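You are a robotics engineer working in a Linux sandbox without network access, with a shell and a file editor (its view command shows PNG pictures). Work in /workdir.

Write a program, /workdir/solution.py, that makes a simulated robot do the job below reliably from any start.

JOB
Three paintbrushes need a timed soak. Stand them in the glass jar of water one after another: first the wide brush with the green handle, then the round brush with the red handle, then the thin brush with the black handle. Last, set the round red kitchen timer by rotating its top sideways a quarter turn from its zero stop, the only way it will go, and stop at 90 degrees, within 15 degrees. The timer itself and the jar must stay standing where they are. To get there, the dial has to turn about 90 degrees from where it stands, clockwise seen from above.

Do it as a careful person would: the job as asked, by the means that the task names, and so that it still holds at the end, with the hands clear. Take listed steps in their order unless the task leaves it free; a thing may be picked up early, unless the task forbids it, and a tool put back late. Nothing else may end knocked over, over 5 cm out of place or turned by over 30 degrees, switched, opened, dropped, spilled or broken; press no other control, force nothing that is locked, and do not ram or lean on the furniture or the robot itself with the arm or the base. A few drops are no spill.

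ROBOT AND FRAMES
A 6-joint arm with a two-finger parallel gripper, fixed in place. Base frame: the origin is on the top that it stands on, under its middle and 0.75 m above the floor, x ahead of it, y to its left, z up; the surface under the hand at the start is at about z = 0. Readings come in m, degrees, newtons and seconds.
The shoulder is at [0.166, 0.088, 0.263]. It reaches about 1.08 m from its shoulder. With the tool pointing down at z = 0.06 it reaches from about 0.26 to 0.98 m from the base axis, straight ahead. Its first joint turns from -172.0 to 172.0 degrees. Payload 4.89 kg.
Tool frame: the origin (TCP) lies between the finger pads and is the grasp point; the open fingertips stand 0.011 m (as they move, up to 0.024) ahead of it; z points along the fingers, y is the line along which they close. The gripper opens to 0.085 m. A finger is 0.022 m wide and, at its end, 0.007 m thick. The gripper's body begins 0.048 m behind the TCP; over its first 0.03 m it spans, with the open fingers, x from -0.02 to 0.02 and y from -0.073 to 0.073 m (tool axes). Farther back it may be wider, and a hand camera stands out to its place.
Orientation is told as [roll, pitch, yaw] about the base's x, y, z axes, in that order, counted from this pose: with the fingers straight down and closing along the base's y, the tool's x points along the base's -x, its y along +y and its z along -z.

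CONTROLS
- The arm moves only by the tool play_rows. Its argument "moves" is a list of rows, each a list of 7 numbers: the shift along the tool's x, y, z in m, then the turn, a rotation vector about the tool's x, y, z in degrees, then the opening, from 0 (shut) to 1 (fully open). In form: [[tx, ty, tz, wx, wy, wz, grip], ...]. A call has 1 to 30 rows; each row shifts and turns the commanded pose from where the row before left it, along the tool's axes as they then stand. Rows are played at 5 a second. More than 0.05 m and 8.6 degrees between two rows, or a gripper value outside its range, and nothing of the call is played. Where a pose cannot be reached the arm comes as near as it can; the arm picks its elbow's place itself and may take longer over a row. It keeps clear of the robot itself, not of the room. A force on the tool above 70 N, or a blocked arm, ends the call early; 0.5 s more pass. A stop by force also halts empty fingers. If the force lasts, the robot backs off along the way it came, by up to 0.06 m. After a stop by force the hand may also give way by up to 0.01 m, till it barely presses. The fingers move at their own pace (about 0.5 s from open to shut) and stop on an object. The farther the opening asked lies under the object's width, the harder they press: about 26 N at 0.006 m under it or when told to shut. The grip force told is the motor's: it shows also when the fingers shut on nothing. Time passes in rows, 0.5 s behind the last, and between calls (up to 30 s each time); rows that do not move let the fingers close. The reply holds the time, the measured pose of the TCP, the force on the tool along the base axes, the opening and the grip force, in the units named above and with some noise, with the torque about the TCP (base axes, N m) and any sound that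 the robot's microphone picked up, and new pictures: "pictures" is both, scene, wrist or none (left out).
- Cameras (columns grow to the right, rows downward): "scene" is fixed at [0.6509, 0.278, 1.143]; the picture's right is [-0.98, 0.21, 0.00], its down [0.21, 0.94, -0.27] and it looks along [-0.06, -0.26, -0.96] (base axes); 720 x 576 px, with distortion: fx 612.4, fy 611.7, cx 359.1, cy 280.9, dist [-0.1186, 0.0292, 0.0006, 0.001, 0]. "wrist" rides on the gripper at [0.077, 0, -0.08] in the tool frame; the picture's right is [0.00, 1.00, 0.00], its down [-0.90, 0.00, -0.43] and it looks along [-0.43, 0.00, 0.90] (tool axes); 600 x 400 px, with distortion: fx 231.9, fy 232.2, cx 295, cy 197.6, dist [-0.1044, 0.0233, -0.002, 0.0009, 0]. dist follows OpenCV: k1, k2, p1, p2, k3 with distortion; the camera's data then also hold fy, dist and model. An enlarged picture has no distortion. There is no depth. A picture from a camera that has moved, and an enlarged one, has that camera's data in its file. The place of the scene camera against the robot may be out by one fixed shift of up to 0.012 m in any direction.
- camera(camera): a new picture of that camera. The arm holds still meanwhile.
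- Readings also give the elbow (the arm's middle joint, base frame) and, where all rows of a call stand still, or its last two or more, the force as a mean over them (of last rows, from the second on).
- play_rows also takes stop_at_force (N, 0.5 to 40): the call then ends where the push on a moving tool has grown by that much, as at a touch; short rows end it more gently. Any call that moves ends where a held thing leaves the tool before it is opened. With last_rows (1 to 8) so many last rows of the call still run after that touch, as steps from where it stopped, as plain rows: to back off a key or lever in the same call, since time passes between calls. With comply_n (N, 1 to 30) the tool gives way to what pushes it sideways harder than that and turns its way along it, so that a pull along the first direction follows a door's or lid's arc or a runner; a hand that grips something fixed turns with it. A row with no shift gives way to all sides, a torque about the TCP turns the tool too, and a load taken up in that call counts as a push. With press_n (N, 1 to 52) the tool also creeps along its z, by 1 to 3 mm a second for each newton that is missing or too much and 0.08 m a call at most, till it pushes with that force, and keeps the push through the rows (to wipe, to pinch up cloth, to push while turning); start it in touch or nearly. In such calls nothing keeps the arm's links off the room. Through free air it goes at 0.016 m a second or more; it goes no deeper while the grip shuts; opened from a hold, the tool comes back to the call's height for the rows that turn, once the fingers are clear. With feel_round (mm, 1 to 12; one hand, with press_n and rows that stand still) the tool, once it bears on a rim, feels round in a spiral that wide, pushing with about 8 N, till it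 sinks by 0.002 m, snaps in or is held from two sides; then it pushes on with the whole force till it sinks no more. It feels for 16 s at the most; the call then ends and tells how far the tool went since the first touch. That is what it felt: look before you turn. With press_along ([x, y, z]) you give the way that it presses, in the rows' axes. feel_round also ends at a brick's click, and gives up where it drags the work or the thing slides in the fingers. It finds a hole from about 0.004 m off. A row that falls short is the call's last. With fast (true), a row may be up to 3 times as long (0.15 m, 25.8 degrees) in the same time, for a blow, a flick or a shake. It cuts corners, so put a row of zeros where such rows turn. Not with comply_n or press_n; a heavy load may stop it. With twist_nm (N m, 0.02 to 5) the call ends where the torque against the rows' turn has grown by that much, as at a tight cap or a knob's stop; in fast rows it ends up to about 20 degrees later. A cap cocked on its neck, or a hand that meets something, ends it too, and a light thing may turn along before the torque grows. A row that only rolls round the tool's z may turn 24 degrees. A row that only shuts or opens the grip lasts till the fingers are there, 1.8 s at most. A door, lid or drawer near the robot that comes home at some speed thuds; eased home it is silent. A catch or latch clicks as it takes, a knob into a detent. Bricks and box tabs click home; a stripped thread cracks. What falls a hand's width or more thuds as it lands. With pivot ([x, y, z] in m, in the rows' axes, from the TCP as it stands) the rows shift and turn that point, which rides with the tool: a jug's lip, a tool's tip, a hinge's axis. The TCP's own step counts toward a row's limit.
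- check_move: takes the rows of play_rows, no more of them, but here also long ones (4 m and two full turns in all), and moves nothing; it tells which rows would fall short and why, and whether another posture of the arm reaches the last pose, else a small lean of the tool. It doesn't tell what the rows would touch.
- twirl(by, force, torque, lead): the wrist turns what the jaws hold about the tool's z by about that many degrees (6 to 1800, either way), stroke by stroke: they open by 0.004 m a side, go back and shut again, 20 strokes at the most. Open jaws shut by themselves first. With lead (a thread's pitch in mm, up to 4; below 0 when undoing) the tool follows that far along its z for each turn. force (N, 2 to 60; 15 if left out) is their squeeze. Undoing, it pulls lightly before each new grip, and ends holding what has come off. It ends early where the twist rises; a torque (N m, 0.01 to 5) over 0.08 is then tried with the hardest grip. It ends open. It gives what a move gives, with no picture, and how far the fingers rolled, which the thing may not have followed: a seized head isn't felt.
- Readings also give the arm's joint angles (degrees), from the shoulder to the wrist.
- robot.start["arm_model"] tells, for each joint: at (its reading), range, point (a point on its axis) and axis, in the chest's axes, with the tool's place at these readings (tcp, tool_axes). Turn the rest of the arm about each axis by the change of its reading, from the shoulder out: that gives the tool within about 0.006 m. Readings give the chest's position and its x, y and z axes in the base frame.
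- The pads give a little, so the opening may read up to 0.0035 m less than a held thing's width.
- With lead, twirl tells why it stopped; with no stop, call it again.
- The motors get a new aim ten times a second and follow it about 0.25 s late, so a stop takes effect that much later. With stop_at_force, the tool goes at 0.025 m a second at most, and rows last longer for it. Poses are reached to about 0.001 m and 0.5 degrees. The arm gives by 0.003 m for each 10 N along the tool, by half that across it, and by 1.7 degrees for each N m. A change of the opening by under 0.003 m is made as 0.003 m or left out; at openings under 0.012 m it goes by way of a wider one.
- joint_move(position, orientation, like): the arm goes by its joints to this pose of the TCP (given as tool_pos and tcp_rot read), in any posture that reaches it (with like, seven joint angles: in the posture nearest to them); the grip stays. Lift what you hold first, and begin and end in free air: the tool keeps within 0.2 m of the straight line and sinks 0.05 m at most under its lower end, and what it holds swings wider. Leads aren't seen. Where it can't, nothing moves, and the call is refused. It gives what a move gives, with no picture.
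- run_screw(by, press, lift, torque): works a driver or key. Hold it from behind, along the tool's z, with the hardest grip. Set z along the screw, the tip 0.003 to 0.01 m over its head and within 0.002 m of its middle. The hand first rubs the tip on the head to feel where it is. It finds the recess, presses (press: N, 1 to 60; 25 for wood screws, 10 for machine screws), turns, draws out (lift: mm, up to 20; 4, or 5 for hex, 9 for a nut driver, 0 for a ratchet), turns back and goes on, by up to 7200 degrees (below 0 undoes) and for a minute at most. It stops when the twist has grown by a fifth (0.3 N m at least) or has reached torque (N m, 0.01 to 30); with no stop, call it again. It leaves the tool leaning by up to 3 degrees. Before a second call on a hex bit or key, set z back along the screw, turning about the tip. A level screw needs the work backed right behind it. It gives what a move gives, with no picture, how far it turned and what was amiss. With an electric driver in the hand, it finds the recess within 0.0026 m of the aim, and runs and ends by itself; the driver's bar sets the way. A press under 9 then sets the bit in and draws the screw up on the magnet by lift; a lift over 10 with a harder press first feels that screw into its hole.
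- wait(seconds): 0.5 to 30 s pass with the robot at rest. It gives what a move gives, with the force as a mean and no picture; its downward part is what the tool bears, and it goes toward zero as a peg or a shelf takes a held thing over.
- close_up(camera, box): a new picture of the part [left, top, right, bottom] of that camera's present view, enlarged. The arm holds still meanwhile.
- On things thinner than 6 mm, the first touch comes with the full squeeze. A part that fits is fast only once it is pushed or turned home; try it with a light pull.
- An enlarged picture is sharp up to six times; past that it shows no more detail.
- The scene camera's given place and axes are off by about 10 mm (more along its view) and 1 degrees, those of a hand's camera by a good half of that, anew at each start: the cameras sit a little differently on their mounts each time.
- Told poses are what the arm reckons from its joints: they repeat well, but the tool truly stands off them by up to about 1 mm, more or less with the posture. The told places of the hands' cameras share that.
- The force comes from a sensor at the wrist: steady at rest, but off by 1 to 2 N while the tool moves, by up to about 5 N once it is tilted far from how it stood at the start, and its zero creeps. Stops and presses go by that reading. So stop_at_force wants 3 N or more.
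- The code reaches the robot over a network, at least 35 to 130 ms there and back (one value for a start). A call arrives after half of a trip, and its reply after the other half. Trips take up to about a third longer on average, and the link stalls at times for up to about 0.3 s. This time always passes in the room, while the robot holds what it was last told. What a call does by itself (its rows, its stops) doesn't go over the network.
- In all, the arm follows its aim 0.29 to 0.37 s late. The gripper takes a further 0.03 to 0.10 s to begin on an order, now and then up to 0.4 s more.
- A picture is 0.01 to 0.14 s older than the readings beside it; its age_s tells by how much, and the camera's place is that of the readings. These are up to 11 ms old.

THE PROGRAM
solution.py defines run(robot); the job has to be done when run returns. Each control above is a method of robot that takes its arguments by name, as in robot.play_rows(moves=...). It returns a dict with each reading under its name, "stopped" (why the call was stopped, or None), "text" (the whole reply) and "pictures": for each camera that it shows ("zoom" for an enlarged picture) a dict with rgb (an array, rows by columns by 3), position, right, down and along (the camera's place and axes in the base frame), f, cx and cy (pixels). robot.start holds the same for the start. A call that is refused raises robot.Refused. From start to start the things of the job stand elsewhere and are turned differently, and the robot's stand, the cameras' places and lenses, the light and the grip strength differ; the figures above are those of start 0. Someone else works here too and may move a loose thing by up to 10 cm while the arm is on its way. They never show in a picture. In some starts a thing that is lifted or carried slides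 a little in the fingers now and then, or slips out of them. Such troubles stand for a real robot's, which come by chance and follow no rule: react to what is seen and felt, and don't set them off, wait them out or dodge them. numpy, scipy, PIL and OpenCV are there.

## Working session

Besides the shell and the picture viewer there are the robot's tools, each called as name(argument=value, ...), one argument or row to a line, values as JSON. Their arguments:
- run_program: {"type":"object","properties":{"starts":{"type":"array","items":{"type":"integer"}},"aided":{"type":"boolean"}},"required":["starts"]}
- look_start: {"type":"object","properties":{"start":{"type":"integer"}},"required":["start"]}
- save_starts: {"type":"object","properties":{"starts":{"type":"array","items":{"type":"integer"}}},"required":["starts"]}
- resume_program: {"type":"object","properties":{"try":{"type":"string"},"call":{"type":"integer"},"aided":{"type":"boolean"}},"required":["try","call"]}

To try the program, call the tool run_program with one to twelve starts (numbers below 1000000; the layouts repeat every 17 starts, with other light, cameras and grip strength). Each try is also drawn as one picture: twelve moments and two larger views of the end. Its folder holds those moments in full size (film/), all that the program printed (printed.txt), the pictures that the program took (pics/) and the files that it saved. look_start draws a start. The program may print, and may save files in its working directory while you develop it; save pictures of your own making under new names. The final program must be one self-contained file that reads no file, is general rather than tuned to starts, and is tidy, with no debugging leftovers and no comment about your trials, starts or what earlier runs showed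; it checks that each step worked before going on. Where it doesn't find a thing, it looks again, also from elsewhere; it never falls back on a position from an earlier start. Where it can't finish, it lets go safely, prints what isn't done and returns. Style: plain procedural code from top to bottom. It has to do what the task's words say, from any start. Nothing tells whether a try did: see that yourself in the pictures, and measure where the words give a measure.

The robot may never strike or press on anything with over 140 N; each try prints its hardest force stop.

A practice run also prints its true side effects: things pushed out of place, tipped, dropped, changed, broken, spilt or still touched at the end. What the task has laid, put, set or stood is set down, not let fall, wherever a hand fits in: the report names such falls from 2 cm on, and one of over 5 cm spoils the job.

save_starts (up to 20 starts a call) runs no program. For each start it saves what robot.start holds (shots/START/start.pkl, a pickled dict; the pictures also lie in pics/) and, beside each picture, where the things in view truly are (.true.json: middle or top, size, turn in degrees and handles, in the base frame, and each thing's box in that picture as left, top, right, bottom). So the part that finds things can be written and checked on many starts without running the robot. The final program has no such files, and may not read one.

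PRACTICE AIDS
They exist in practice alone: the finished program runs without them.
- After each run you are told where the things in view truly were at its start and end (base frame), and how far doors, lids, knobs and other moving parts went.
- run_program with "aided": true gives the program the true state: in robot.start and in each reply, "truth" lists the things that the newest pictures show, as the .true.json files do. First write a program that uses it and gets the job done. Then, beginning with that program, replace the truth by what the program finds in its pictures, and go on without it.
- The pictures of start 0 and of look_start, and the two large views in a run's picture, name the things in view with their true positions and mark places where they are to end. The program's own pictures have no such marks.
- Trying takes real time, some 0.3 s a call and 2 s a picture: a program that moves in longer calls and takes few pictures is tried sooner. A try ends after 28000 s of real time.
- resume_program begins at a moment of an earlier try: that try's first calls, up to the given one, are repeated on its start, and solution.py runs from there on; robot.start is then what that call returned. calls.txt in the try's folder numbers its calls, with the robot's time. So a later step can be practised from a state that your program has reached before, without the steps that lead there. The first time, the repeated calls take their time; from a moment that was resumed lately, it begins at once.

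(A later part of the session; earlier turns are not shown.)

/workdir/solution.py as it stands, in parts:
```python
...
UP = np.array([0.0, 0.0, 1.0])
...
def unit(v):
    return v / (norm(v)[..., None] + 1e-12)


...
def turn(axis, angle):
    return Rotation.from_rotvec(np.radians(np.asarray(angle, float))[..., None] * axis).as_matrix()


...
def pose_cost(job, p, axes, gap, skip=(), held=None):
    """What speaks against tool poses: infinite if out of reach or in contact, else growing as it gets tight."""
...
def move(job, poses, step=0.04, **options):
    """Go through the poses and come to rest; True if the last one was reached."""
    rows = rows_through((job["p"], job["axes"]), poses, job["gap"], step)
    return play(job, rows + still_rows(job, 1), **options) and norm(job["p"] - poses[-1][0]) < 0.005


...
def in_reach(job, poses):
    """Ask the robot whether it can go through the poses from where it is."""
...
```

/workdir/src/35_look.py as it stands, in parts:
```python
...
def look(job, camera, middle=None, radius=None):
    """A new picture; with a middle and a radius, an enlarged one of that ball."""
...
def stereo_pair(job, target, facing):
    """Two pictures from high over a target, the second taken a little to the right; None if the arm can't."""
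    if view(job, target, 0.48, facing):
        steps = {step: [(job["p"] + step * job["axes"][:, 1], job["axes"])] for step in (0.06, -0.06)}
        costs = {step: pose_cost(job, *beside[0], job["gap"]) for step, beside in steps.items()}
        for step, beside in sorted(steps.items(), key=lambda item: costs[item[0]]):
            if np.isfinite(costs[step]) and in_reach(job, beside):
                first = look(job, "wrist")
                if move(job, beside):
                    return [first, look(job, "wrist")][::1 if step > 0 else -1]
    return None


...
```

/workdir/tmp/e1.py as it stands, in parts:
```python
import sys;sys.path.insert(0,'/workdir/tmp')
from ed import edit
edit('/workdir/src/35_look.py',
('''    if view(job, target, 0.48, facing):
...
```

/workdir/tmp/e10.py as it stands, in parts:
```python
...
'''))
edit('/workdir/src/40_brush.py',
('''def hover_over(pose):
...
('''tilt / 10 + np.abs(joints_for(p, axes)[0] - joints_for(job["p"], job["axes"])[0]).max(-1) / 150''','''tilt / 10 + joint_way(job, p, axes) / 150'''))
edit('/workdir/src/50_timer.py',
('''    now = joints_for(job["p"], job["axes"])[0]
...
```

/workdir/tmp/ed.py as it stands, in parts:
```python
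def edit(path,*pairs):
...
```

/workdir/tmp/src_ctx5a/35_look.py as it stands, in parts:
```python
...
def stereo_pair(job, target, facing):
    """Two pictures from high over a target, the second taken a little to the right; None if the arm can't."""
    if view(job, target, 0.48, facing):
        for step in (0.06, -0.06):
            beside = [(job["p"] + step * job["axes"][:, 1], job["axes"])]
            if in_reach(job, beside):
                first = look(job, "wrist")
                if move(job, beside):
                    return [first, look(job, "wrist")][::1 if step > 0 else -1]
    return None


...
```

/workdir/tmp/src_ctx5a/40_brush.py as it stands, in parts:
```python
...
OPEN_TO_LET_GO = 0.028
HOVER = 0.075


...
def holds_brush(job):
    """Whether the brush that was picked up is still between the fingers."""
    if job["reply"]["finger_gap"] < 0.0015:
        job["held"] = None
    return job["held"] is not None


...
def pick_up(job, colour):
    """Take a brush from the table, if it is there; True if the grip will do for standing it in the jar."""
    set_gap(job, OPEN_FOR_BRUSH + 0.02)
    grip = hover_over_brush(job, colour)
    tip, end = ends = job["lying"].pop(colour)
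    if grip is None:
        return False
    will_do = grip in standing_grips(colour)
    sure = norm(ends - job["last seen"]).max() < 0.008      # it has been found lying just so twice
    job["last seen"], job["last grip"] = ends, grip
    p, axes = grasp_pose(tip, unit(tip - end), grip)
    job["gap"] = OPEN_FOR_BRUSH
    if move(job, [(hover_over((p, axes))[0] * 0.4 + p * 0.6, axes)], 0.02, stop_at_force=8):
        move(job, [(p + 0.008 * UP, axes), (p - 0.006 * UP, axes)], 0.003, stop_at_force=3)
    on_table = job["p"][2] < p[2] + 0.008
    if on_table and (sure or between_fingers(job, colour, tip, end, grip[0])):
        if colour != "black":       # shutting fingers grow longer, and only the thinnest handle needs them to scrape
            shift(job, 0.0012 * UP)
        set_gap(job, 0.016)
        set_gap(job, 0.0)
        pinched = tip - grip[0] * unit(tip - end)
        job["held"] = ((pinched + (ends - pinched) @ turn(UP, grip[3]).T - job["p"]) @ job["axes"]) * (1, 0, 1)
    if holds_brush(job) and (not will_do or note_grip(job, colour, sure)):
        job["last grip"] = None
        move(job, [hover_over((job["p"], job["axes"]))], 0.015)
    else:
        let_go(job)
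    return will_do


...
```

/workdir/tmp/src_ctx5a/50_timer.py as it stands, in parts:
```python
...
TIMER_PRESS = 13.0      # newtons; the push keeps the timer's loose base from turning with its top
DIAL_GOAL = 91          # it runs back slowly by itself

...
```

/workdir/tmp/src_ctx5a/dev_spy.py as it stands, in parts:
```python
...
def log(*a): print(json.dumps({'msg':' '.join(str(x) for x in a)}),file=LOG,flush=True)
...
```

run_program(
  starts=[11803,20014,20031],
  aided=true,
)

```text
start 11803: the program ran to its end; ended at 432 s after 240 calls; force stops 0; side effects: none; picture: runs/022_start11803/film.png
truly, at the start (base frame, m): wide brush middle [0.607, 0.095, 0.006], turned 10.0 degrees; rinse jar middle [0.506, -0.055, 0.046], turned 139.0 degrees; round brush middle [1.033, 0.026, 0.004], turned -168.0 degrees; liner brush middle [0.611, -0.03, 0.002], turned -95.0 degrees; dial middle [0.182, -0.06, 0.048], turned to 0.0 degrees (shut 0.0, open 355.0)
truly, at the end (base frame, m): wide brush middle [0.505, -0.074, 0.082], turned 78.0 degrees; rinse jar middle [0.506, -0.055, 0.046], turned 139.0 degrees; round brush middle [0.493, -0.07, 0.078], turned 86.0 degrees; liner brush middle [0.513, -0.074, 0.078], turned 74.0 degrees; dial middle [0.182, -0.061, 0.048], turned to 88.4 degrees (shut 0.0, open 355.0); wheel head middle [0.42, -0.235, 0.039], turned to -0.0 degrees (shut 0.0, open 360.0); practice canvas board middle [0.605, -0.235, 0.002], turned -176.0 degrees; gesso pump middle [0.735, -0.359, 0.173], slid to -0.0 (shut 0.0, open 0.013); black-tipped pen cap middle [0.448, -0.356, 0.005], turned -6.0 degrees; black-tipped pen middle [0.503, -0.359, 0.005], turned -5.0 degrees; kitchen timer middle [0.182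, -0.061, 0.017], turned -26.0 degrees; half-done ring painting middle [0.215, -0.19, 0.002], turned 174.0 degrees; gesso bottle middle [0.735, -0.37, 0.07], turned -180.0 degrees
truly, parts that move: dial turns from 0 (shut) to 355 (open) degrees: 0 at the start, 0 to 90.8 on the way, 88.4 at the end; wheel head turns from 0 (shut) to 360 (open) degrees: -0 at the start, -0 to -0 on the way, -0 at the end; gesso pump slides from 0 (shut) to 13 (open) mm: -0 at the start, -0 to -0 on the way, -0 at the end; dryer drawer slides from 0 (shut) to 205 (open) mm: -0 at the start, -0 to -0 on the way, -0 at the end; black paint flip lid turns from 0 (shut) to 150 (open) degrees: -0 at the start, -0 to -0 on the way, -0 at the end; white paint flip lid turns from 0 (shut) to 150 (open) degrees: -0 at the start, -0 to -0 on the way, -0 at the end; brown paint flip lid turns from 0 (shut) to 150 (open) degrees: -0 at the start, -0 to -0 on the way, -0 at the end
Done: three brushes soak and the timer is set.

start 20014: the program ran to its end; ended at 538 s after 280 calls; force stops 0; side effects: none; picture: runs/022_start20014/film.png
truly, at the start (base frame, m): wide brush middle [0.607, 0.095, 0.006], turned 10.0 degrees; rinse jar middle [0.506, -0.055, 0.046], turned 139.0 degrees; round brush middle [1.033, 0.026, 0.004], turned -168.0 degrees; liner brush middle [0.611, -0.03, 0.002], turned -95.0 degrees; dial middle [0.182, -0.06, 0.048], turned to 0.0 degrees (shut 0.0, open 355.0); gesso pump middle [0.735, -0.359, 0.173], slid to -0.0 (shut 0.0, open 0.013); pink paint flip lid middle [0.513, -0.603, 0.099], turned to -0.0 degrees (shut 0.0, open 150.0); white paint pot lid middle [0.52, -0.475, 0.029], turned -180.0 degrees; white paint flip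 lid middle [0.462, -0.606, 0.099], turned to -0.0 degrees (shut 0.0, open 150.0); purple paint flip lid middle [0.564, -0.606, 0.099], turned to -0.0 degrees (shut 0.0, open 150.0); pink paint bottle cap middle [0.513, -0.603, 0.087], turned -174.0 degrees; black paint flip lid middle [0.423, -0.603, 0.099], turned to -0.0 degrees (shut 0.0, open 150.0); green paint flip lid middle [0.603, -0.603, 0.099], turned to -0.0 degrees (shut 0.0, open 150.0); white paint bottle cap middle [0.462, -0.606, 0.087], turned 158.0 degrees; yellow paint pot lid middle [0.445, -0.495, 0.029], turned -180.0 degrees; purple paint bottle cap middle [0.564, -0.606, 0.087], turned -166.0 degrees
truly, at the end (base frame, m): wide brush middle [0.497, -0.071, 0.082], turned 68.0 degrees; rinse jar middle [0.506, -0.055, 0.046], turned 139.0 degrees; round brush middle [0.508, -0.074, 0.078], turned 64.0 degrees; liner brush middle [0.49, -0.067, 0.077], turned 72.0 degrees; dial middle [0.182, -0.061, 0.048], turned to 84.0 degrees (shut 0.0, open 355.0); wheel head middle [0.42, -0.235, 0.039], turned to -0.0 degrees (shut 0.0, open 360.0); practice canvas board middle [0.605, -0.235, 0.002], turned -176.0 degrees; gesso pump middle [0.735, -0.359, 0.173], slid to -0.0 (shut 0.0, open 0.013); black-tipped pen cap middle [0.448, -0.356, 0.005], turned -6.0 degrees; black-tipped pen middle [0.503, -0.359, 0.005], turned -5.0 degrees; kitchen timer middle [0.182, -0.061, 0.017], turned -27.0 degrees; half-done ring painting middle [0.215, -0.19, 0.002], turned 174.0 degrees; gesso bottle middle [0.735, -0.37, 0.07], turned -180.0 degrees
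truly, parts that move: dial turns from 0 (shut) to 355 (open) degrees: 0 at the start, 0 to 89.9 on the way, 84 at the end; gesso pump slides from 0 (shut) to 13 (open) mm: -0 at the start, -0 to -0 on the way, -0 at the end; pink paint flip lid turns from 0 (shut) to 150 (open) degrees: -0 at the start, -0 to -0 on the way, -0 at the end; white paint flip lid turns from 0 (shut) to 150 (open) degrees: -0 at the start, -0 to -0 on the way, -0 at the end; purple paint flip lid turns from 0 (shut) to 150 (open) degrees: -0 at the start, -0 to -0 on the way, -0 at the end; black paint flip lid turns from 0 (shut) to 150 (open) degrees: -0 at the start, -0 to -0 on the way, -0 at the end; green paint flip lid turns from 0 (shut) to 150 (open) degrees: -0 at the start, -0 to -0 on the way, -0 at the end; wheel head turns from 0 (shut) to 360 (open) degrees: -0 at the start, -0 to -0 on the way, -0 at the end
Done: three brushes soak and the timer is set.

start 20031: the program ran to its end; ended at 434 s after 233 calls; force stops 0; side effects: none; picture: runs/022_start20031/film.png
truly, at the start (base frame, m): wide brush middle [0.607, 0.095, 0.006], turned 10.0 degrees; rinse jar middle [0.506, -0.055, 0.046], turned 139.0 degrees; round brush middle [1.033, 0.025, 0.004], turned -168.0 degrees; liner brush middle [0.611, -0.03, 0.002], turned -95.0 degrees; dial middle [0.182, -0.06, 0.048], turned to 0.0 degrees (shut 0.0, open 355.0)
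truly, at the end (base frame, m): wide brush middle [0.506, -0.074, 0.082], turned 86.0 degrees; rinse jar middle [0.506, -0.055, 0.046], turned 139.0 degrees; round brush middle [0.494, -0.072, 0.079], turned 96.0 degrees; liner brush middle [0.515, -0.08, 0.085], turned 73.0 degrees; dial middle [0.182, -0.06, 0.048], turned to 88.9 degrees (shut 0.0, open 355.0); wheel head middle [0.42, -0.235, 0.039], turned to -0.0 degrees (shut 0.0, open 360.0); practice canvas board middle [0.605, -0.235, 0.002], turned -176.0 degrees; gesso pump middle [0.735, -0.359, 0.173], slid to -0.0 (shut 0.0, open 0.013); black-tipped pen cap middle [0.448, -0.356, 0.005], turned -6.0 degrees; black-tipped pen middle [0.503, -0.36, 0.005], turned -5.0 degrees; kitchen timer middle [0.182, -0.06, 0.017], turned -26.0 degrees; half-done ring painting middle [0.215, -0.19, 0.002], turned 174.0 degrees; gesso bottle middle [0.735, -0.37, 0.07], turned 180.0 degrees
truly, parts that move: dial turns from 0 (shut) to 355 (open) degrees: 0 at the start, 0 to 91 on the way, 88.9 at the end; wheel head turns from 0 (shut) to 360 (open) degrees: -0 at the start, -0 to -0 on the way, -0 at the end; gesso pump slides from 0 (shut) to 13 (open) mm: -0 at the start, -0 to -0 on the way, -0 at the end; tool drawer slides from 0 (shut) to 300 (open) mm: 0 at the start, 0 to 0 on the way, 0 at the end; pen drawer slides from 0 (shut) to 300 (open) mm: 0 at the start, 0 to 0 on the way, 0 at the end; dryer drawer slides from 0 (shut) to 205 (open) mm: -0 at the start, -0 to -0 on the way, -0 at the end; black paint flip lid turns from 0 (shut) to 150 (open) degrees: -0 at the start, -0 to -0 on the way, -0 at the end; white paint flip lid turns from 0 (shut) to 150 (open) degrees: -0 at the start, -0 to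 -0 on the way, -0 at the end
Done: three brushes soak and the timer is set.
```

```bash
cd /workdir && cat ana.py | head -40; python3 - <<'E'
import json
L=[json.loads(l) for l in open('runs/022_start20014/log.jsonl')]
on=False
for e in L:
    if 'msg' in e:
        if e['msg'].startswith('twist_dial'): on=True
        if on: print('   ',e['msg'])
    elif on and e['call']!='check_move': print(e['n'],e.get('clock'),e['call'],e['stack'][:5],e['rows'])
E
```

```text
import json,sys,glob,re,numpy as np
from scipy.spatial.transform import Rotation
def entries(d): return [json.loads(l) for l in open(d+'/log.jsonl')]
def axes(e): return Rotation.from_euler('xyz',e['tcp_rot'],degrees=True).as_matrix()@np.diag([-1.,1,-1])
SHORT={'hover_over_brush':'hov','look_down_at':'dn','standing_brush':'st','fit_in_hand':'held','pick_up':'pick','ranked_entries':'ent','calibrate':'cal','timer_side':'side','green':'G','red':'R','black':'B','True':'T','False':'F'}
def summary(d,hide):
    E=entries(d);last={};out=[];held=None;nchk=0
    for e in E:
        if 'msg' in e:
            m=e['msg'].replace('np.float64','').replace('np.int64','')
            if re.match(hide,m): continue
            for a,b in SHORT.items(): m=re.sub(r'\b'+a+r'\b',b,m)
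            out.append(m[:110].replace('(','').replace(')',''));continue
        if e['call']=='check_move':
            nchk+=bool(e['text']);continue
        e['text']=' | '.join(x for x in e['text'].split(' | ') if not x.startswith('stops so far'))
        st=[s for s in e['stack'] if s not in('play','move','g','shift')][:2]
        if e['text'] and 'changed by as much' not in e['text'] and e['call']=='play_rows': out.append(f"[{e['n']} {st} {e['text'][:90]}]")
        if 'tool_pos' not in e: continue
        for n,t in e['truth'].items():
            c=np.array(t['centre']);ih=(c-e['tool_pos'])@axes(e)
            if n in last:
                c0,ih0,g0=last[n]
                closed=g0<.015 and e['finger_gap']<.015 and np.linalg.norm(ih0)<.1 and 'brush' in n and abs(ih0[1])<.006
                if closed and np.linalg.norm(ih-ih0)>.004: out.append(f"<{e['n']} {st[0]} SLIP {n[:5]} {np.round(ih0*1000).astype(int).tolist()}>{np.round(ih*1000).astype(int).tolist()} z{c[2]} g{e['finger_gap']}>")
                elif g0>=.015 and np.linalg.norm(c-c0)>.008 and n!='dial' and not (c[2]>.05 and 'let_go' in st): out.append(f"<{e['n']} {st} MOVED {n[:5]} {np.round((c-c0)*1000).astype(int).tolist()} dist {np.linalg.norm(ih):.2f}>")
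            last[n]=(c,ih,e['finger_gap'])
    print(d[5:],'rej',nchk,';'.join(out).replace(', ',',').replace("'",''))
if __name__=='__main__':
    hide=r"finds|HELD|look_down_at \('\w+', [0-7]\)|search \('\w+', 'scene', True, [12]?\d\)|ranked_entries \(0, 8"
    for d in sys.argv[1:]:
        if d.startswith('-'): hide=d[1:] or 'zzz' if not d.startswith('-+') else hide+'|'+d[2:]
        else: summary(d.rstrip('/'),hide)
    twist_dial 46
234 465.3 play_rows ['play', 'set_gap', 'twist_dial', 'g', 'set_timer'] 3
236 470.0 play_rows ['play', 'move', 'follow', 'travel', 'twist_dial'] 12
237 None camera ['look', 'twist_dial', 'g', 'set_timer', 'run'] 0
    finds ('timer', [47, 47, 6])
238 472.0 play_rows ['play', 'move', 'twist_dial', 'g', 'set_timer'] 3
239 474.0 play_rows ['play', 'move', 'twist_dial', 'g', 'set_timer'] 8
240 476.0 play_rows ['play', 'twist_dial', 'g', 'set_timer', 'run'] 6
241 479.2 play_rows ['play', 'twist_dial', 'g', 'set_timer', 'run'] 12
242 481.2 play_rows ['play', 'move', 'shift', 'twist_dial', 'g'] 6
    twist_dial 46
243 483.0 play_rows ['play', 'set_gap', 'read_timer', 'g', 'set_timer'] 3
248 486.1 play_rows ['play', 'move', 'shift', 'edge_free', 'travel'] 3
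250 490.3 play_rows ['play', 'move', 'follow', 'travel', 'travel'] 16
255 497.7 play_rows ['play', 'move', 'follow', 'travel', '<genexpr>'] 30
256 500.7 play_rows ['play', 'move', 'follow', 'travel', '<genexpr>'] 11
257 None close_up ['look', 'read_timer', 'g', 'set_timer', 'run'] 0
    timer_side (5, 1.1)
260 506.9 play_rows ['play', 'move', 'follow', 'travel', '<genexpr>'] 24
261 None close_up ['look', 'read_timer', 'g', 'set_timer', 'run'] 0
    timer_side (5, 1.7)
266 512.5 play_rows ['play', 'move', 'follow', 'travel', 'travel'] 19
268 517.1 play_rows ['play', 'move', 'follow', 'travel', 'travel'] 18
269 None close_up ['look', 'read_timer', 'g', 'set_timer', 'run'] 0
    timer_side None
271 521.4 play_rows ['play', 'move', 'follow', 'travel', '<genexpr>'] 15
272 None close_up ['look', 'read_timer', 'g', 'set_timer', 'run'] 0
    timer_side (113, 0.8)
    read_timer (np.int64(245), 157, 20)
    dial_angle (88, 93, 85.7)
273 523.1 play_rows ['play', 'set_gap', 'look_into_jar', 'run', 'run'] 3
275 530.1 play_rows ['play', 'move', 'follow', 'travel', '<genexpr>'] 30
276 532.5 play_rows ['play', 'move', 'follow', 'travel', '<genexpr>'] 8
277 None close_up ['look', 'look_down_at', 'g', 'look_into_jar', 'run'] 0
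    finds ('jar', [67, 67, 16])
    look_down_at ('jar', 3)
279 538.3 play_rows ['play', 'move', 'follow', 'travel', '<genexpr>'] 21
280 None close_up ['look', 'look_down_at', 'g', 'look_into_jar', 'run'] 0
    finds ('jar', [68, 68, 14])
    look_down_at ('jar', 1)
    standing_brush ('green', 92, [2, 8])
    standing_brush ('red', 88, [2, 6])
    standing_brush ('black', 53, [3, 10])
```

```bash
cd /workdir && python3 - <<'E'
import json,glob,os,collections
import numpy as np
cnt=collections.Counter();runs=0;picks=0
for d in sorted(glob.glob('runs/01[6-9]_*')+glob.glob('runs/022_*')):
    if not os.path.exists(d+'/log.jsonl'): continue
    L=[json.loads(l) for l in open(d+'/log.jsonl')]
    runs+=1;t0=None;g0=1;out=[]
    for e in L:
        if e.get('call')!='play_rows': continue
        g=e['finger_gap']
        if g0>0.012 and 0.0015<g<0.013 and 'pick_up' in e['stack']: t0=e['clock'];picks+=1
        if 0.0015<g0<0.013 and (g<0.0015 or 'left' in e['text'] or 'leaves' in e['text']) and t0:
            st=[s for s in e['stack'] if s not in('play','move','g','shift')][:3]
            out.append((round(e['clock']-t0,1),round(e['tool_pos'][2],3),st[-1] if 'follow' in st else st[0],e['text'][:0]))
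        g0=g
    if out: print(d[5:],out)
print(runs,picks)
E
```

```text
017_start9 [(2.0, 0.096, 'pick_up', '')]
018_start14 [(1.8, 0.098, 'pick_up', ''), (4.5, 0.186, 'stand_in_jar', ''), (11.7, 0.097, 'lay_down', '')]
019_start103 [(4.5, 0.278, 'stand_in_jar', ''), (2.2, 0.098, 'pick_up', '')]
019_start110 [(1.9, 0.099, 'pick_up', '')]
019_start112 [(5.0, 0.1, 'lay_down', ''), (1.9, 0.099, 'pick_up', ''), (1.8, 0.098, 'pick_up', '')]
019_start115 [(1.7, 0.089, 'pick_up', '')]
022_start11803 [(1.7, 0.096, 'pick_up', '')]
022_start20031 [(1.8, 0.087, 'pick_up', ''), (4.3, 0.226, 'stand_in_jar', '')]
22 134
```

```bash
cd /workdir && cat > tmp/e2.py <<'E'
import sys;sys.path.insert(0,'/workdir/tmp')
from ed import edit
edit('/workdir/src/40_brush.py',
('''HOVER = 0.075
''','''EMPTY_GAP = 0.0015      # shut fingers that read less than this hold nothing
HOVER = 0.075
'''),
('''    if job["reply"]["finger_gap"] < 0.0015:
        job["held"] = None
''','''    if job["held"] is not None and job["reply"]["finger_gap"] < EMPTY_GAP:
        print("A brush has slipped out of the fingers.")
        job["held"] = None
'''),
('''        pinched = tip - grip[0] * unit(tip - end)
        job["held"] = ((pinched + (ends - pinched) @ turn(UP, grip[3]).T - job["p"]) @ job["axes"]) * (1, 0, 1)
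''','''        if job["reply"]["finger_gap"] >= EMPTY_GAP:
            pinched = tip - grip[0] * unit(tip - end)
            job["held"] = ((pinched + (ends - pinched) @ turn(UP, grip[3]).T - job["p"]) @ job["axes"]) * (1, 0, 1)
'''))
edit('/workdir/src/50_timer.py',('DIAL_GOAL = 91 ','DIAL_GOAL = 93 '))
edit('/workdir/src/35_look.py',
('''        steps = {step: [(job["p"] + step * job["axes"][:, 1], job["axes"])] for step in (0.06, -0.06)}
        costs = {step: pose_cost(job, *beside[0], job["gap"]) for step, beside in steps.items()}
        for step, beside in sorted(steps.items(), key=lambda item: costs[item[0]]):
            if np.isfinite(costs[step]) and in_reach(job, beside):
                first = look(job, "wrist")
                if move(job, beside):
                    return [first, look(job, "wrist")][::1 if step > 0 else -1]
''','''        for step in (0.06, -0.06):
            beside = job["p"] + step * job["axes"][:, 1], job["axes"]
            if np.isfinite(pose_cost(job, *beside, job["gap"])) and in_reach(job, [beside]):
                first = look(job, "wrist")
                if move(job, [beside]):
                    return [first, look(job, "wrist")][::1 if step > 0 else -1]
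'''))
E
python3 tmp/e2.py && ./build.sh final && cp solution.py tmp/final_v2.py && awk 'length>120' solution.py; python3 -c "
import random
random.seed(5)
print([17*random.randrange(1300,50000)+k for k in (2,4,5,6,7,8,11,12,13,14,15,16)])"
```

```text
[716076, 306684, 848526, 421538, 791340, 846421, 748538, 612624, 54413, 540869, 299572, 745143]
```

run_program(
  starts=[716076,306684,848526,421538,791340,846421,748538,612624,54413,540869,299572,745143],
)

```text
start 716076: the program ran to its end; ended at 351 s after 199 calls; force stops 0; side effects: none; picture: runs/023_start716076/film.png
truly, at the start (base frame, m): wide brush middle [0.396, 0.514, 0.006], turned -123.0 degrees; rinse jar middle [0.313, 0.186, 0.046], turned 90.0 degrees; round brush middle [0.759, 0.672, 0.004], turned 87.0 degrees; liner brush middle [0.642, 0.446, 0.002], turned 62.0 degrees; dial middle [0.206, 0.244, 0.048], turned to 0.0 degrees (shut 0.0, open 355.0); wheel head middle [0.463, 0.131, 0.039], turned to -0.0 degrees (shut 0.0, open 360.0); gesso pump middle [0.773, 0.266, 0.173], slid to -0.0 (shut 0.0, open 0.013); practice canvas board middle [0.594, 0.262, 0.002], turned -131.0 degrees; kitchen timer middle [0.206, 0.244, 0.017], turned 43.0 degrees; black-tipped pen cap middle [0.568, 0.065, 0.005], turned 39.0 degrees; black-tipped pen middle [0.61, 0.102, 0.005], turned 40.0 degrees
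truly, at the end (base frame, m): wide brush middle [0.331, 0.18, 0.082], turned 157.0 degrees; rinse jar middle [0.313, 0.186, 0.046], turned 90.0 degrees; round brush middle [0.325, 0.171, 0.078], turned 163.0 degrees; liner brush middle [0.34, 0.186, 0.086], turned 148.0 degrees; dial middle [0.206, 0.245, 0.048], turned to 90.6 degrees (shut 0.0, open 355.0); wheel head middle [0.463, 0.131, 0.039], turned to -0.0 degrees (shut 0.0, open 360.0); kitchen timer middle [0.206, 0.245, 0.017], turned 42.0 degrees; half-done ring painting middle [0.286, 0.018, 0.002], turned -141.0 degrees; black-tipped pen cap middle [0.568, 0.065, 0.005], turned 39.0 degrees; practice canvas board middle [0.594, 0.262, 0.002], turned -131.0 degrees; spoilt index card middle [0.245, -0.109, 0.001], its own corners [[0.174, -0.088, 0.0], [0.26, -0.181, 0.0], [0.316, -0.129, 0.0], [0.229, -0.037, 0.001]], 100% lying open; sponge middle [0.552, -0.028, 0.016]; black-tipped pen middle [0.61, 0.102, 0.005], turned 40.0 degrees
truly, parts that move: dial turns from 0 (shut) to 355 (open) degrees: 0 at the start, 0 to 92.8 on the way, 90.6 at the end; wheel head turns from 0 (shut) to 360 (open) degrees: -0 at the start, -0 to -0 on the way, -0 at the end; gesso pump slides from 0 (shut) to 13 (open) mm: -0 at the start, -0 to -0 on the way, -0 at the end; dryer drawer slides from 0 (shut) to 205 (open) mm: -0 at the start, -0 to -0 on the way, -0 at the end; mixer cup slides from 0 (shut) to 4 (open) mm: -0 at the start, -0 to -0 on the way, -0 at the end
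Done: three brushes soak and the timer is set.

start 306684: the program ran to its end; ended at 547 s after 279 calls; force stops 0; side effects: none; picture: runs/023_start306684/film.png
truly, at the start (base frame, m): wide brush middle [0.324, -0.277, 0.006], turned -65.0 degrees; rinse jar middle [0.276, -0.389, 0.046], turned 65.0 degrees; round brush middle [0.109, -0.298, 0.004], turned -15.0 degrees; liner brush middle [0.519, -0.45, 0.002], turned 149.0 degrees; dial middle [0.644, -0.597, 0.048], turned to 0.0 degrees (shut 0.0, open 355.0); wheel head middle [0.576, -0.314, 0.039], turned to -0.0 degrees (shut 0.0, open 360.0); practice canvas board middle [0.446, -0.184, 0.002], turned -41.0 degrees
truly, at the end (base frame, m): wide brush middle [0.262, -0.401, 0.082], turned 37.0 degrees; rinse jar middle [0.276, -0.389, 0.046], turned 65.0 degrees; round brush middle [0.257, -0.391, 0.078], turned 44.0 degrees; liner brush middle [0.269, -0.41, 0.079], turned 29.0 degrees; dial middle [0.645, -0.598, 0.048], turned to 91.5 degrees (shut 0.0, open 355.0); practice canvas board middle [0.446, -0.184, 0.002], turned -41.0 degrees; wheel head middle [0.576, -0.314, 0.039], turned to -0.0 degrees (shut 0.0, open 360.0); gesso pump middle [0.441, -0.004, 0.173], slid to -0.0 (shut 0.0, open 0.013); gesso cup middle [0.276, -0.035, 0.021], turned -45.0 degrees
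truly, parts that move: dial turns from 0 (shut) to 355 (open) degrees: 0 at the start, 0 to 93.6 on the way, 91.5 at the end; wheel head turns from 0 (shut) to 360 (open) degrees: -0 at the start, -0 to -0 on the way, -0 at the end; gesso pump slides from 0 (shut) to 13 (open) mm: -0 at the start, -0 to -0 on the way, -0 at the end
A brush has slipped out of the fingers.
A brush has slipped out of the fingers.
A brush has slipped out of the fingers.
Done: three brushes soak and the timer is set.

start 848526: the program ran to its end; ended at 449 s after 236 calls; force stops 0; side effects: none; picture: runs/023_start848526/film.png
truly, at the start (base frame, m): wide brush middle [0.607, 0.095, 0.006], turned 10.0 degrees; rinse jar middle [0.506, -0.055, 0.046], turned 139.0 degrees; round brush middle [1.033, 0.026, 0.004], turned -168.0 degrees; liner brush middle [0.611, -0.03, 0.002], turned -95.0 degrees; dial middle [0.182, -0.06, 0.048], turned to 0.0 degrees (shut 0.0, open 355.0)
truly, at the end (base frame, m): wide brush middle [0.503, -0.073, 0.082], turned 72.0 degrees; rinse jar middle [0.506, -0.055, 0.046], turned 139.0 degrees; round brush middle [0.494, -0.069, 0.078], turned 77.0 degrees; liner brush middle [0.512, -0.075, 0.077], turned 69.0 degrees; dial middle [0.182, -0.06, 0.048], turned to 91.1 degrees (shut 0.0, open 355.0); wheel head middle [0.42, -0.235, 0.039], turned to -0.0 degrees (shut 0.0, open 360.0); practice canvas board middle [0.605, -0.235, 0.002], turned -176.0 degrees; gesso pump middle [0.735, -0.359, 0.173], slid to -0.0 (shut 0.0, open 0.013); black-tipped pen cap middle [0.448, -0.356, 0.005], turned -6.0 degrees; black-tipped pen middle [0.503, -0.359, 0.005], turned -5.0 degrees; kitchen timer middle [0.182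, -0.06, 0.017], turned -26.0 degrees; half-done ring painting middle [0.215, -0.19, 0.002], turned 174.0 degrees; gesso bottle middle [0.735, -0.37, 0.07], turned -180.0 degrees
truly, parts that move: dial turns from 0 (shut) to 355 (open) degrees: 0 at the start, 0 to 93.4 on the way, 91.1 at the end; wheel head turns from 0 (shut) to 360 (open) degrees: -0 at the start, -0 to -0 on the way, -0 at the end; gesso pump slides from 0 (shut) to 13 (open) mm: -0 at the start, -0 to -0 on the way, -0 at the end; dryer drawer slides from 0 (shut) to 205 (open) mm: -0 at the start, -0 to -0 on the way, -0 at the end; black paint flip lid turns from 0 (shut) to 150 (open) degrees: -0 at the start, -0 to -0 on the way, -0 at the end; white paint flip lid turns from 0 (shut) to 150 (open) degrees: -0 at the start, -0 to -0 on the way, -0 at the end
Done: three brushes soak and the timer is set.

start 421538: the program ran to its end; ended at 347 s after 190 calls; force stops 0; side effects: none; picture: runs/023_start421538/film.png
truly, at the start (base frame, m): wide brush middle [0.776, -0.074, 0.006], turned 7.0 degrees; rinse jar middle [0.735, 0.074, 0.046], turned -173.0 degrees; round brush middle [0.948, 0.081, 0.004], turned 157.0 degrees; liner brush middle [0.563, 0.059, 0.002], turned 54.0 degrees; dial middle [0.292, -0.034, 0.048], turned to 0.0 degrees (shut 0.0, open 355.0); wheel head middle [0.42, -0.235, 0.039], turned to -0.0 degrees (shut 0.0, open 360.0); black-tipped pen cap middle [0.448, -0.356, 0.005], turned -6.0 degrees; sponge middle [0.37, -0.41, 0.016]; black-tipped pen middle [0.503, -0.359, 0.005], turned -5.0 degrees; half-done ring painting middle [0.215, -0.19, 0.002], turned 174.0 degrees; gesso pump middle [0.735, -0.359, 0.173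], slid to -0.0 (shut 0.0, open 0.013); yellow paint pot lid middle [0.445, -0.495, 0.029], turned -180.0 degrees; practice canvas board middle [0.605, -0.235, 0.002], turned -176.0 degrees; kitchen timer middle [0.292, -0.034, 0.017], turned 98.0 degrees; white paint pot lid middle [0.52, -0.475, 0.029], turned -180.0 degrees; yellow paint pot middle [0.445, -0.495, 0.016], turned -180.0 degrees
truly, at the end (base frame, m): wide brush middle [0.732, 0.056, 0.082], turned 87.0 degrees; rinse jar middle [0.735, 0.074, 0.046], turned -173.0 degrees; round brush middle [0.745, 0.056, 0.079], turned 78.0 degrees; liner brush middle [0.723, 0.05, 0.085], turned 97.0 degrees; dial middle [0.292, -0.034, 0.048], turned to 92.6 degrees (shut 0.0, open 355.0); gesso cup middle [0.83, -0.22, 0.021], turned -180.0 degrees; practice canvas board middle [0.605, -0.235, 0.002], turned -176.0 degrees; gesso pump middle [0.735, -0.359, 0.173], slid to -0.0 (shut 0.0, open 0.013)
truly, parts that move: dial turns from 0 (shut) to 355 (open) degrees: 0 at the start, 0 to 94.8 on the way, 92.6 at the end; wheel head turns from 0 (shut) to 360 (open) degrees: -0 at the start, -0 to -0 on the way, -0 at the end; gesso pump slides from 0 (shut) to 13 (open) mm: -0 at the start, -0 to -0 on the way, -0 at the end; dryer drawer slides from 0 (shut) to 205 (open) mm: -0 at the start, -0 to -0 on the way, -0 at the end
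Done: three brushes soak and the timer is set.

start 791340: the program ran to its end; ended at 349 s after 202 calls; force stops 0; side effects: none; picture: runs/023_start791340/film.png
truly, at the start (base frame, m): wide brush middle [0.908, 0.01, 0.006], turned 138.0 degrees; rinse jar middle [0.392, -0.069, 0.046], turned 150.0 degrees; round brush middle [0.717, -0.141, 0.004], turned -6.0 degrees; liner brush middle [0.669, -0.051, 0.002], turned -2.0 degrees; dial middle [0.501, 0.029, 0.048], turned to 0.0 degrees (shut 0.0, open 355.0); kitchen timer middle [0.501, 0.029, 0.017], turned 130.0 degrees; gesso pump middle [0.635, -0.359, 0.173], slid to -0.0 (shut 0.0, open 0.013)
truly, at the end (base frame, m): wide brush middle [0.386, -0.087, 0.082], turned 70.0 degrees; rinse jar middle [0.392, -0.07, 0.046], turned 149.0 degrees; round brush middle [0.377, -0.082, 0.078], turned 76.0 degrees; liner brush middle [0.397, -0.09, 0.078], turned 62.0 degrees; dial middle [0.501, 0.029, 0.048], turned to 92.6 degrees (shut 0.0, open 355.0); wheel head middle [0.32, -0.235, 0.039], turned to -0.0 degrees (shut 0.0, open 360.0); kitchen timer middle [0.501, 0.029, 0.017], turned 130.0 degrees; practice canvas board middle [0.505, -0.235, 0.002], turned -176.0 degrees; gesso pump middle [0.635, -0.359, 0.173], slid to -0.0 (shut 0.0, open 0.013); black-tipped pen cap middle [0.348, -0.356, 0.005], turned -6.0 degrees; black-tipped pen middle [0.403, -0.359, 0.005], turned -5.0 degrees; half-done ring painting middle [0.115, -0.19, 0.002], turned 174.0 degrees; gesso bottle middle [0.635, -0.37, 0.07], turned -180.0 degrees; sponge middle [0.27, -0.41, 0.016]; stirring stick middle [0.48, -0.408, 0.003], turned 3.0 degrees
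truly, parts that move: dial turns from 0 (shut) to 355 (open) degrees: 0 at the start, 0 to 94.4 on the way, 92.6 at the end; gesso pump slides from 0 (shut) to 13 (open) mm: -0 at the start, -0 to -0 on the way, -0 at the end; wheel head turns from 0 (shut) to 360 (open) degrees: -0 at the start, -0 to -0 on the way, -0 at the end; dryer drawer slides from 0 (shut) to 205 (open) mm: -0 at the start, -0 to -0 on the way, -0 at the end; mixer power button slides from 0 (shut) to 2 (open) mm: -0 at the start, -0 to -0 on the way, -0 at the end
Done: three brushes soak and the timer is set.

start 846421: the program ran to its end; ended at 376 s after 201 calls; force stops 0; side effects: none; picture: runs/023_start846421/film.png
truly, at the start (base frame, m): wide brush middle [0.513, -0.027, 0.006], turned 57.0 degrees; rinse jar middle [0.381, 0.0, 0.046], turned -76.0 degrees; round brush middle [0.94, -0.011, 0.004], turned -145.0 degrees; liner brush middle [0.653, 0.06, 0.002], turned -124.0 degrees; dial middle [0.268, 0.092, 0.048], turned to 0.0 degrees (shut 0.0, open 355.0)
truly, at the end (base frame, m): wide brush middle [0.378, -0.019, 0.082], turned 71.0 degrees; rinse jar middle [0.381, 0.0, 0.046], turned -76.0 degrees; round brush middle [0.366, -0.013, 0.078], turned 79.0 degrees; liner brush middle [0.388, -0.021, 0.078], turned 65.0 degrees; dial middle [0.268, 0.092, 0.048], turned to 92.1 degrees (shut 0.0, open 355.0); kitchen timer middle [0.268, 0.092, 0.017], turned 97.0 degrees; wheel head middle [0.42, -0.235, 0.039], turned to -0.0 degrees (shut 0.0, open 360.0); half-done ring painting middle [0.215, -0.19, 0.002], turned 174.0 degrees; practice canvas board middle [0.605, -0.235, 0.002], turned -176.0 degrees
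truly, parts that move: dial turns from 0 (shut) to 355 (open) degrees: 0 at the start, 0 to 94.3 on the way, 92.1 at the end; wheel head turns from 0 (shut) to 360 (open) degrees: -0 at the start, -0 to -0 on the way, -0 at the end; tool drawer slides from 0 (shut) to 300 (open) mm: 0 at the start, 0 to 0 on the way, 0 at the end; gesso pump slides from 0 (shut) to 13 (open) mm: -0 at the start, -0 to -0 on the way, -0 at the end; dryer drawer slides from 0 (shut) to 205 (open) mm: -0 at the start, -0 to -0 on the way, -0 at the end
Done: three brushes soak and the timer is set.

start 748538: the program ran to its end; ended at 330 s after 182 calls; force stops 0; side effects: none; picture: runs/023_start748538/film.png
truly, at the start (base frame, m): wide brush middle [0.789, -0.052, 0.006], turned 2.0 degrees; rinse jar middle [0.511, -0.081, 0.046], turned -96.0 degrees; round brush middle [0.905, -0.094, 0.004], turned -2.0 degrees; liner brush middle [0.872, 0.078, 0.002], turned 176.0 degrees; dial middle [0.272, 0.072, 0.048], turned to 0.0 degrees (shut 0.0, open 355.0); kitchen timer middle [0.272, 0.072, 0.017], turned -116.0 degrees
truly, at the end (base frame, m): wide brush middle [0.5, -0.096, 0.082], turned 65.0 degrees; rinse jar middle [0.511, -0.081, 0.046], turned -96.0 degrees; round brush middle [0.512, -0.1, 0.078], turned 57.0 degrees; liner brush middle [0.49, -0.098, 0.085], turned 74.0 degrees; dial middle [0.273, 0.072, 0.048], turned to 91.5 degrees (shut 0.0, open 355.0); wheel head middle [0.42, -0.235, 0.039], turned to -0.0 degrees (shut 0.0, open 360.0); practice canvas board middle [0.605, -0.235, 0.002], turned -176.0 degrees; gesso pump middle [0.735, -0.359, 0.173], slid to -0.0 (shut 0.0, open 0.013); kitchen timer middle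 [0.273, 0.072, 0.017], turned -117.0 degrees; black-tipped pen middle [0.503, -0.359, 0.005], turned -5.0 degrees; black-tipped pen cap middle [0.448, -0.356, 0.005], turned -6.0 degrees; half-done ring painting middle [0.215, -0.19, 0.002], turned 174.0 degrees; gesso bottle middle [0.735, -0.37, 0.07], turned -180.0 degrees; stirring stick middle [0.58, -0.408, 0.003], turned 3.0 degrees; gesso cup middle [0.83, -0.22, 0.021], turned -180.0 degrees; sponge middle [0.37, -0.41, 0.016]
truly, parts that move: dial turns from 0 (shut) to 355 (open) degrees: 0 at the start, 0 to 93.3 on the way, 91.5 at the end; wheel head turns from 0 (shut) to 360 (open) degrees: -0 at the start, -0 to -0 on the way, -0 at the end; gesso pump slides from 0 (shut) to 13 (open) mm: -0 at the start, -0 to -0 on the way, -0 at the end; dryer drawer slides from 0 (shut) to 205 (open) mm: -0 at the start, -0 to -0 on the way, -0 at the end
Done: three brushes soak and the timer is set.

start 612624: the program ran to its end; ended at 350 s after 199 calls; force stops 0; side effects: none; picture: runs/023_start612624/film.png
truly, at the start (base frame, m): wide brush middle [0.576, -0.466, 0.006], turned -97.0 degrees; rinse jar middle [0.254, -0.271, 0.046], turned -12.0 degrees; round brush middle [0.673, -0.628, 0.004], turned -98.0 degrees; liner brush middle [0.448, -0.613, 0.002], turned 155.0 degrees; dial middle [0.426, -0.329, 0.048], turned to 0.0 degrees (shut 0.0, open 355.0); wheel head middle [0.131, -0.463, 0.039], turned to -0.0 degrees (shut 0.0, open 360.0); black-tipped pen cap middle [0.065, -0.568, 0.005], turned -51.0 degrees; sponge middle [-0.028, -0.552, 0.016]; black-tipped pen middle [0.102, -0.61, 0.005], turned -50.0 degrees; half-done ring painting middle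 [0.018, -0.286, 0.002], turned 129.0 degrees; gesso pump middle [0.266, -0.773, 0.173], slid to -0.0 (shut 0.0, open 0.013)
truly, at the end (base frame, m): wide brush middle [0.264, -0.256, 0.082], turned -129.0 degrees; rinse jar middle [0.254, -0.271, 0.046], turned -12.0 degrees; round brush middle [0.272, -0.264, 0.079], turned -121.0 degrees; liner brush middle [0.255, -0.249, 0.079], turned -137.0 degrees; dial middle [0.426, -0.329, 0.048], turned to 91.3 degrees (shut 0.0, open 355.0); kitchen timer middle [0.426, -0.329, 0.017], turned -120.0 degrees; wheel head middle [0.131, -0.463, 0.039], turned to -0.0 degrees (shut 0.0, open 360.0); half-done ring painting middle [0.018, -0.286, 0.002], turned 129.0 degrees; practice canvas board middle [0.262, -0.594, 0.002], turned 139.0 degrees; black-tipped pen cap middle [0.065, -0.568, 0.005], turned -51.0 degrees
truly, parts that move: dial turns from 0 (shut) to 355 (open) degrees: 0 at the start, 0 to 93.8 on the way, 91.3 at the end; wheel head turns from 0 (shut) to 360 (open) degrees: -0 at the start, -0 to -0 on the way, -0 at the end; gesso pump slides from 0 (shut) to 13 (open) mm: -0 at the start, -0 to -0 on the way, -0 at the end; dryer drawer slides from 0 (shut) to 205 (open) mm: -0 at the start, -0 to -0 on the way, -0 at the end
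A brush has slipped out of the fingers.
A brush has slipped out of the fingers.
Done: three brushes soak and the timer is set.

start 54413: the program ran to its end; ended at 332 s after 181 calls; force stops 0; side effects: none; picture: runs/023_start54413/film.png
truly, at the start (base frame, m): wide brush middle [0.51, -0.575, 0.006], turned -139.0 degrees; rinse jar middle [0.308, -0.346, 0.046], turned 68.0 degrees; round brush middle [0.635, -0.635, 0.004], turned -101.0 degrees; liner brush middle [0.441, -0.413, 0.002], turned 89.0 degrees; dial middle [0.206, -0.254, 0.048], turned to 0.0 degrees (shut 0.0, open 355.0)
truly, at the end (base frame, m): wide brush middle [0.322, -0.334, 0.082], turned -135.0 degrees; rinse jar middle [0.308, -0.346, 0.046], turned 68.0 degrees; round brush middle [0.312, -0.327, 0.078], turned -142.0 degrees; liner brush middle [0.328, -0.342, 0.078], turned -129.0 degrees; dial middle [0.205, -0.254, 0.048], turned to 92.0 degrees (shut 0.0, open 355.0); kitchen timer middle [0.205, -0.254, 0.017], turned -30.0 degrees; wheel head middle [0.131, -0.463, 0.039], turned to -0.0 degrees (shut 0.0, open 360.0); practice canvas board middle [0.262, -0.594, 0.002], turned 139.0 degrees; half-done ring painting middle [0.018, -0.286, 0.002], turned 129.0 degrees; black-tipped pen cap middle [0.065, -0.568, 0.005], turned -51.0 degrees; black-tipped pen middle [0.102, -0.61, 0.005], turned -50.0 degrees; gesso pump middle [0.266, -0.773, 0.173], slid to -0.0 (shut 0.0, open 0.013)
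truly, parts that move: dial turns from 0 (shut) to 355 (open) degrees: 0 at the start, 0 to 94 on the way, 92 at the end; wheel head turns from 0 (shut) to 360 (open) degrees: -0 at the start, -0 to -0 on the way, -0 at the end; pen drawer slides from 0 (shut) to 300 (open) mm: 0 at the start, 0 to 0 on the way, 0 at the end; gesso pump slides from 0 (shut) to 13 (open) mm: -0 at the start, -0 to -0 on the way, -0 at the end
Done: three brushes soak and the timer is set.

start 540869: the program ran to its end; ended at 321 s after 173 calls; force stops 0; side effects: none; picture: runs/023_start540869/film.png
truly, at the start (base frame, m): wide brush middle [0.729, -0.01, 0.006], turned -60.0 degrees; rinse jar middle [0.526, -0.055, 0.046], turned -154.0 degrees; round brush middle [0.967, 0.039, 0.004], turned 86.0 degrees; liner brush middle [0.638, 0.02, 0.002], turned -97.0 degrees; dial middle [0.245, 0.103, 0.048], turned to 0.0 degrees (shut 0.0, open 355.0); wheel head middle [0.42, -0.235, 0.039], turned to -0.0 degrees (shut 0.0, open 360.0); gesso pump middle [0.735, -0.359, 0.173], slid to -0.0 (shut 0.0, open 0.013); black-tipped pen cap middle [0.448, -0.356, 0.005], turned -6.0 degrees; practice canvas board middle [0.605, -0.235, 0.002], turned -176.0 degrees; black-tipped pen middle [0.503, -0.36, 0.005], turned -5.0 degrees; sponge middle [0.37, -0.41, 0.016]; white paint pot lid middle [0.52, -0.475, 0.029], turned 180.0 degrees; stirring stick middle [0.58, -0.409, 0.003], turned 3.0 degrees; gesso bottle middle [0.735, -0.37, 0.07], turned 180.0 degrees
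truly, at the end (base frame, m): wide brush middle [0.53, -0.037, 0.082], turned -94.0 degrees; rinse jar middle [0.526, -0.055, 0.046], turned -154.0 degrees; round brush middle [0.516, -0.037, 0.079], turned -103.0 degrees; liner brush middle [0.539, -0.032, 0.086], turned -81.0 degrees; dial middle [0.245, 0.104, 0.048], turned to 88.5 degrees (shut 0.0, open 355.0); wheel head middle [0.42, -0.235, 0.039], turned to -0.0 degrees (shut 0.0, open 360.0); practice canvas board middle [0.605, -0.235, 0.002], turned -176.0 degrees; gesso pump middle [0.735, -0.359, 0.173], slid to -0.0 (shut 0.0, open 0.013); black-tipped pen middle [0.503, -0.36, 0.005], turned -5.0 degrees; kitchen timer middle [0.245, 0.104, 0.017], turned -172.0 degrees; gesso cup middle [0.83, -0.22, 0.021], turned 180.0 degrees; gesso bottle middle [0.735, -0.37, 0.07], turned 180.0 degrees; half-done ring painting middle [0.215, -0.19, 0.002], turned 174.0 degrees
truly, parts that move: dial turns from 0 (shut) to 355 (open) degrees: 0 at the start, 0 to 91 on the way, 88.5 at the end; wheel head turns from 0 (shut) to 360 (open) degrees: -0 at the start, -0 to -0 on the way, -0 at the end; gesso pump slides from 0 (shut) to 13 (open) mm: -0 at the start, -0 to -0 on the way, -0 at the end; dryer drawer slides from 0 (shut) to 205 (open) mm: -0 at the start, -0 to -0 on the way, -0 at the end; tool drawer slides from 0 (shut) to 300 (open) mm: 0 at the start, 0 to 0 on the way, 0 at the end
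Done: three brushes soak and the timer is set.

start 299572: the program ran to its end; ended at 365 s after 188 calls; force stops 0; side effects: none; picture: runs/023_start299572/film.png
truly, at the start (base frame, m): wide brush middle [0.304, -0.296, 0.006], turned 42.0 degrees; rinse jar middle [0.343, -0.445, 0.046], turned 158.0 degrees; round brush middle [0.139, -0.303, 0.004], turned 76.0 degrees; liner brush middle [0.223, -0.128, 0.002], turned -68.0 degrees; dial middle [0.556, -0.732, 0.048], turned to 0.0 degrees (shut 0.0, open 355.0); wheel head middle [0.576, -0.314, 0.039], turned to -0.0 degrees (shut 0.0, open 360.0)
truly, at the end (base frame, m): wide brush middle [0.333, -0.46, 0.082], turned 62.0 degrees; rinse jar middle [0.343, -0.445, 0.046], turned 158.0 degrees; round brush middle [0.343, -0.463, 0.078], turned 59.0 degrees; liner brush middle [0.322, -0.454, 0.079], turned 73.0 degrees; dial middle [0.557, -0.734, 0.048], turned to 89.5 degrees (shut 0.0, open 355.0); wheel head middle [0.576, -0.314, 0.039], turned to -0.0 degrees (shut 0.0, open 360.0); practice canvas board middle [0.446, -0.184, 0.002], turned -41.0 degrees; kitchen timer middle [0.557, -0.734, 0.017], turned -134.0 degrees
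truly, parts that move: dial turns from 0 (shut) to 355 (open) degrees: 0 at the start, 0 to 91.5 on the way, 89.5 at the end; wheel head turns from 0 (shut) to 360 (open) degrees: -0 at the start, -0 to -0 on the way, -0 at the end; gesso pump slides from 0 (shut) to 13 (open) mm: -0 at the start, -0 to -0 on the way, -0 at the end; dryer drawer slides from 0 (shut) to 205 (open) mm: -0 at the start, -0 to -0 on the way, -0 at the end; mixer power button slides from 0 (shut) to 2 (open) mm: -0 at the start, -0 to -0 on the way, -0 at the end; dryer dial turns from 0 (shut) to 180 (open) degrees: 0 at the start, 0 to 0 on the way, 0 at the end; dryer fan turns from 0 (shut) to 360 (open) degrees: 0 at the start, 0 to 0 on the way, 0 at the end
Done: three brushes soak and the timer is set.

start 745143: the program ran to its end; ended at 402 s after 228 calls; force stops 0; side effects: none; picture: runs/023_start745143/film.png
truly, at the start (base frame, m): wide brush middle [0.515, -0.418, 0.006], turned -1.0 degrees; rinse jar middle [0.339, -0.438, 0.046], turned 135.0 degrees; round brush middle [0.695, -0.642, 0.004], turned 49.0 degrees; liner brush middle [0.413, -0.586, 0.002], turned -53.0 degrees; dial middle [0.271, -0.33, 0.048], turned to 0.0 degrees (shut 0.0, open 355.0); wheel head middle [0.131, -0.463, 0.039], turned to -0.0 degrees (shut 0.0, open 360.0); black-tipped pen cap middle [0.065, -0.568, 0.005], turned -51.0 degrees; sponge middle [-0.028, -0.552, 0.016]; kitchen timer middle [0.271, -0.33, 0.017], turned 76.0 degrees; half-done ring painting middle [0.018, -0.286, 0.002], turned 129.0 degrees; black-tipped pen middle [0.102, -0.61, 0.005], turned -50.0 degrees; practice canvas board middle [0.262, -0.594, 0.002], turned 139.0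 degrees; gesso pump middle [0.266, -0.773, 0.173], slid to -0.0 (shut 0.0, open 0.013); yellow paint pot lid middle [-0.035, -0.665, 0.029], turned 135.0 degrees; white paint pot lid middle [0.032, -0.704, 0.029], turned 135.0 degrees; yellow paint pot middle [-0.035, -0.665, 0.016], turned 135.0 degrees
truly, at the end (base frame, m): wide brush middle [0.324, -0.45, 0.082], turned 26.0 degrees; rinse jar middle [0.339, -0.438, 0.046], turned 135.0 degrees; round brush middle [0.319, -0.437, 0.079], turned 37.0 degrees; liner brush middle [0.33, -0.459, 0.079], turned 19.0 degrees; dial middle [0.271, -0.331, 0.048], turned to 92.6 degrees (shut 0.0, open 355.0); kitchen timer middle [0.271, -0.331, 0.017], turned 76.0 degrees; wheel head middle [0.131, -0.463, 0.039], turned to -0.0 degrees (shut 0.0, open 360.0); practice canvas board middle [0.262, -0.594, 0.002], turned 139.0 degrees; gesso pump middle [0.266, -0.773, 0.173], slid to -0.0 (shut 0.0, open 0.013); black-tipped pen middle [0.102, -0.61, 0.005], turned -50.0 degrees; gesso cup middle [0.431, -0.742, 0.021], turned 135.0 degrees; gesso bottle middle [0.258, -0.781, 0.07], turned 135.0 degrees; stirring stick middle [0.121, -0.699, 0.003], turned -42.0 degrees; half-done ring painting middle [0.018, -0.286, 0.002], turned 129.0 degrees
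truly, parts that move: dial turns from 0 (shut) to 355 (open) degrees: 0 at the start, 0 to 94.2 on the way, 92.6 at the end; wheel head turns from 0 (shut) to 360 (open) degrees: -0 at the start, -0 to -0 on the way, -0 at the end; gesso pump slides from 0 (shut) to 13 (open) mm: -0 at the start, -0 to -0 on the way, -0 at the end; dryer drawer slides from 0 (shut) to 205 (open) mm: -0 at the start, -0 to -0 on the way, -0 at the end
A brush has slipped out of the fingers.
Done: three brushes soak and the timer is set.
```

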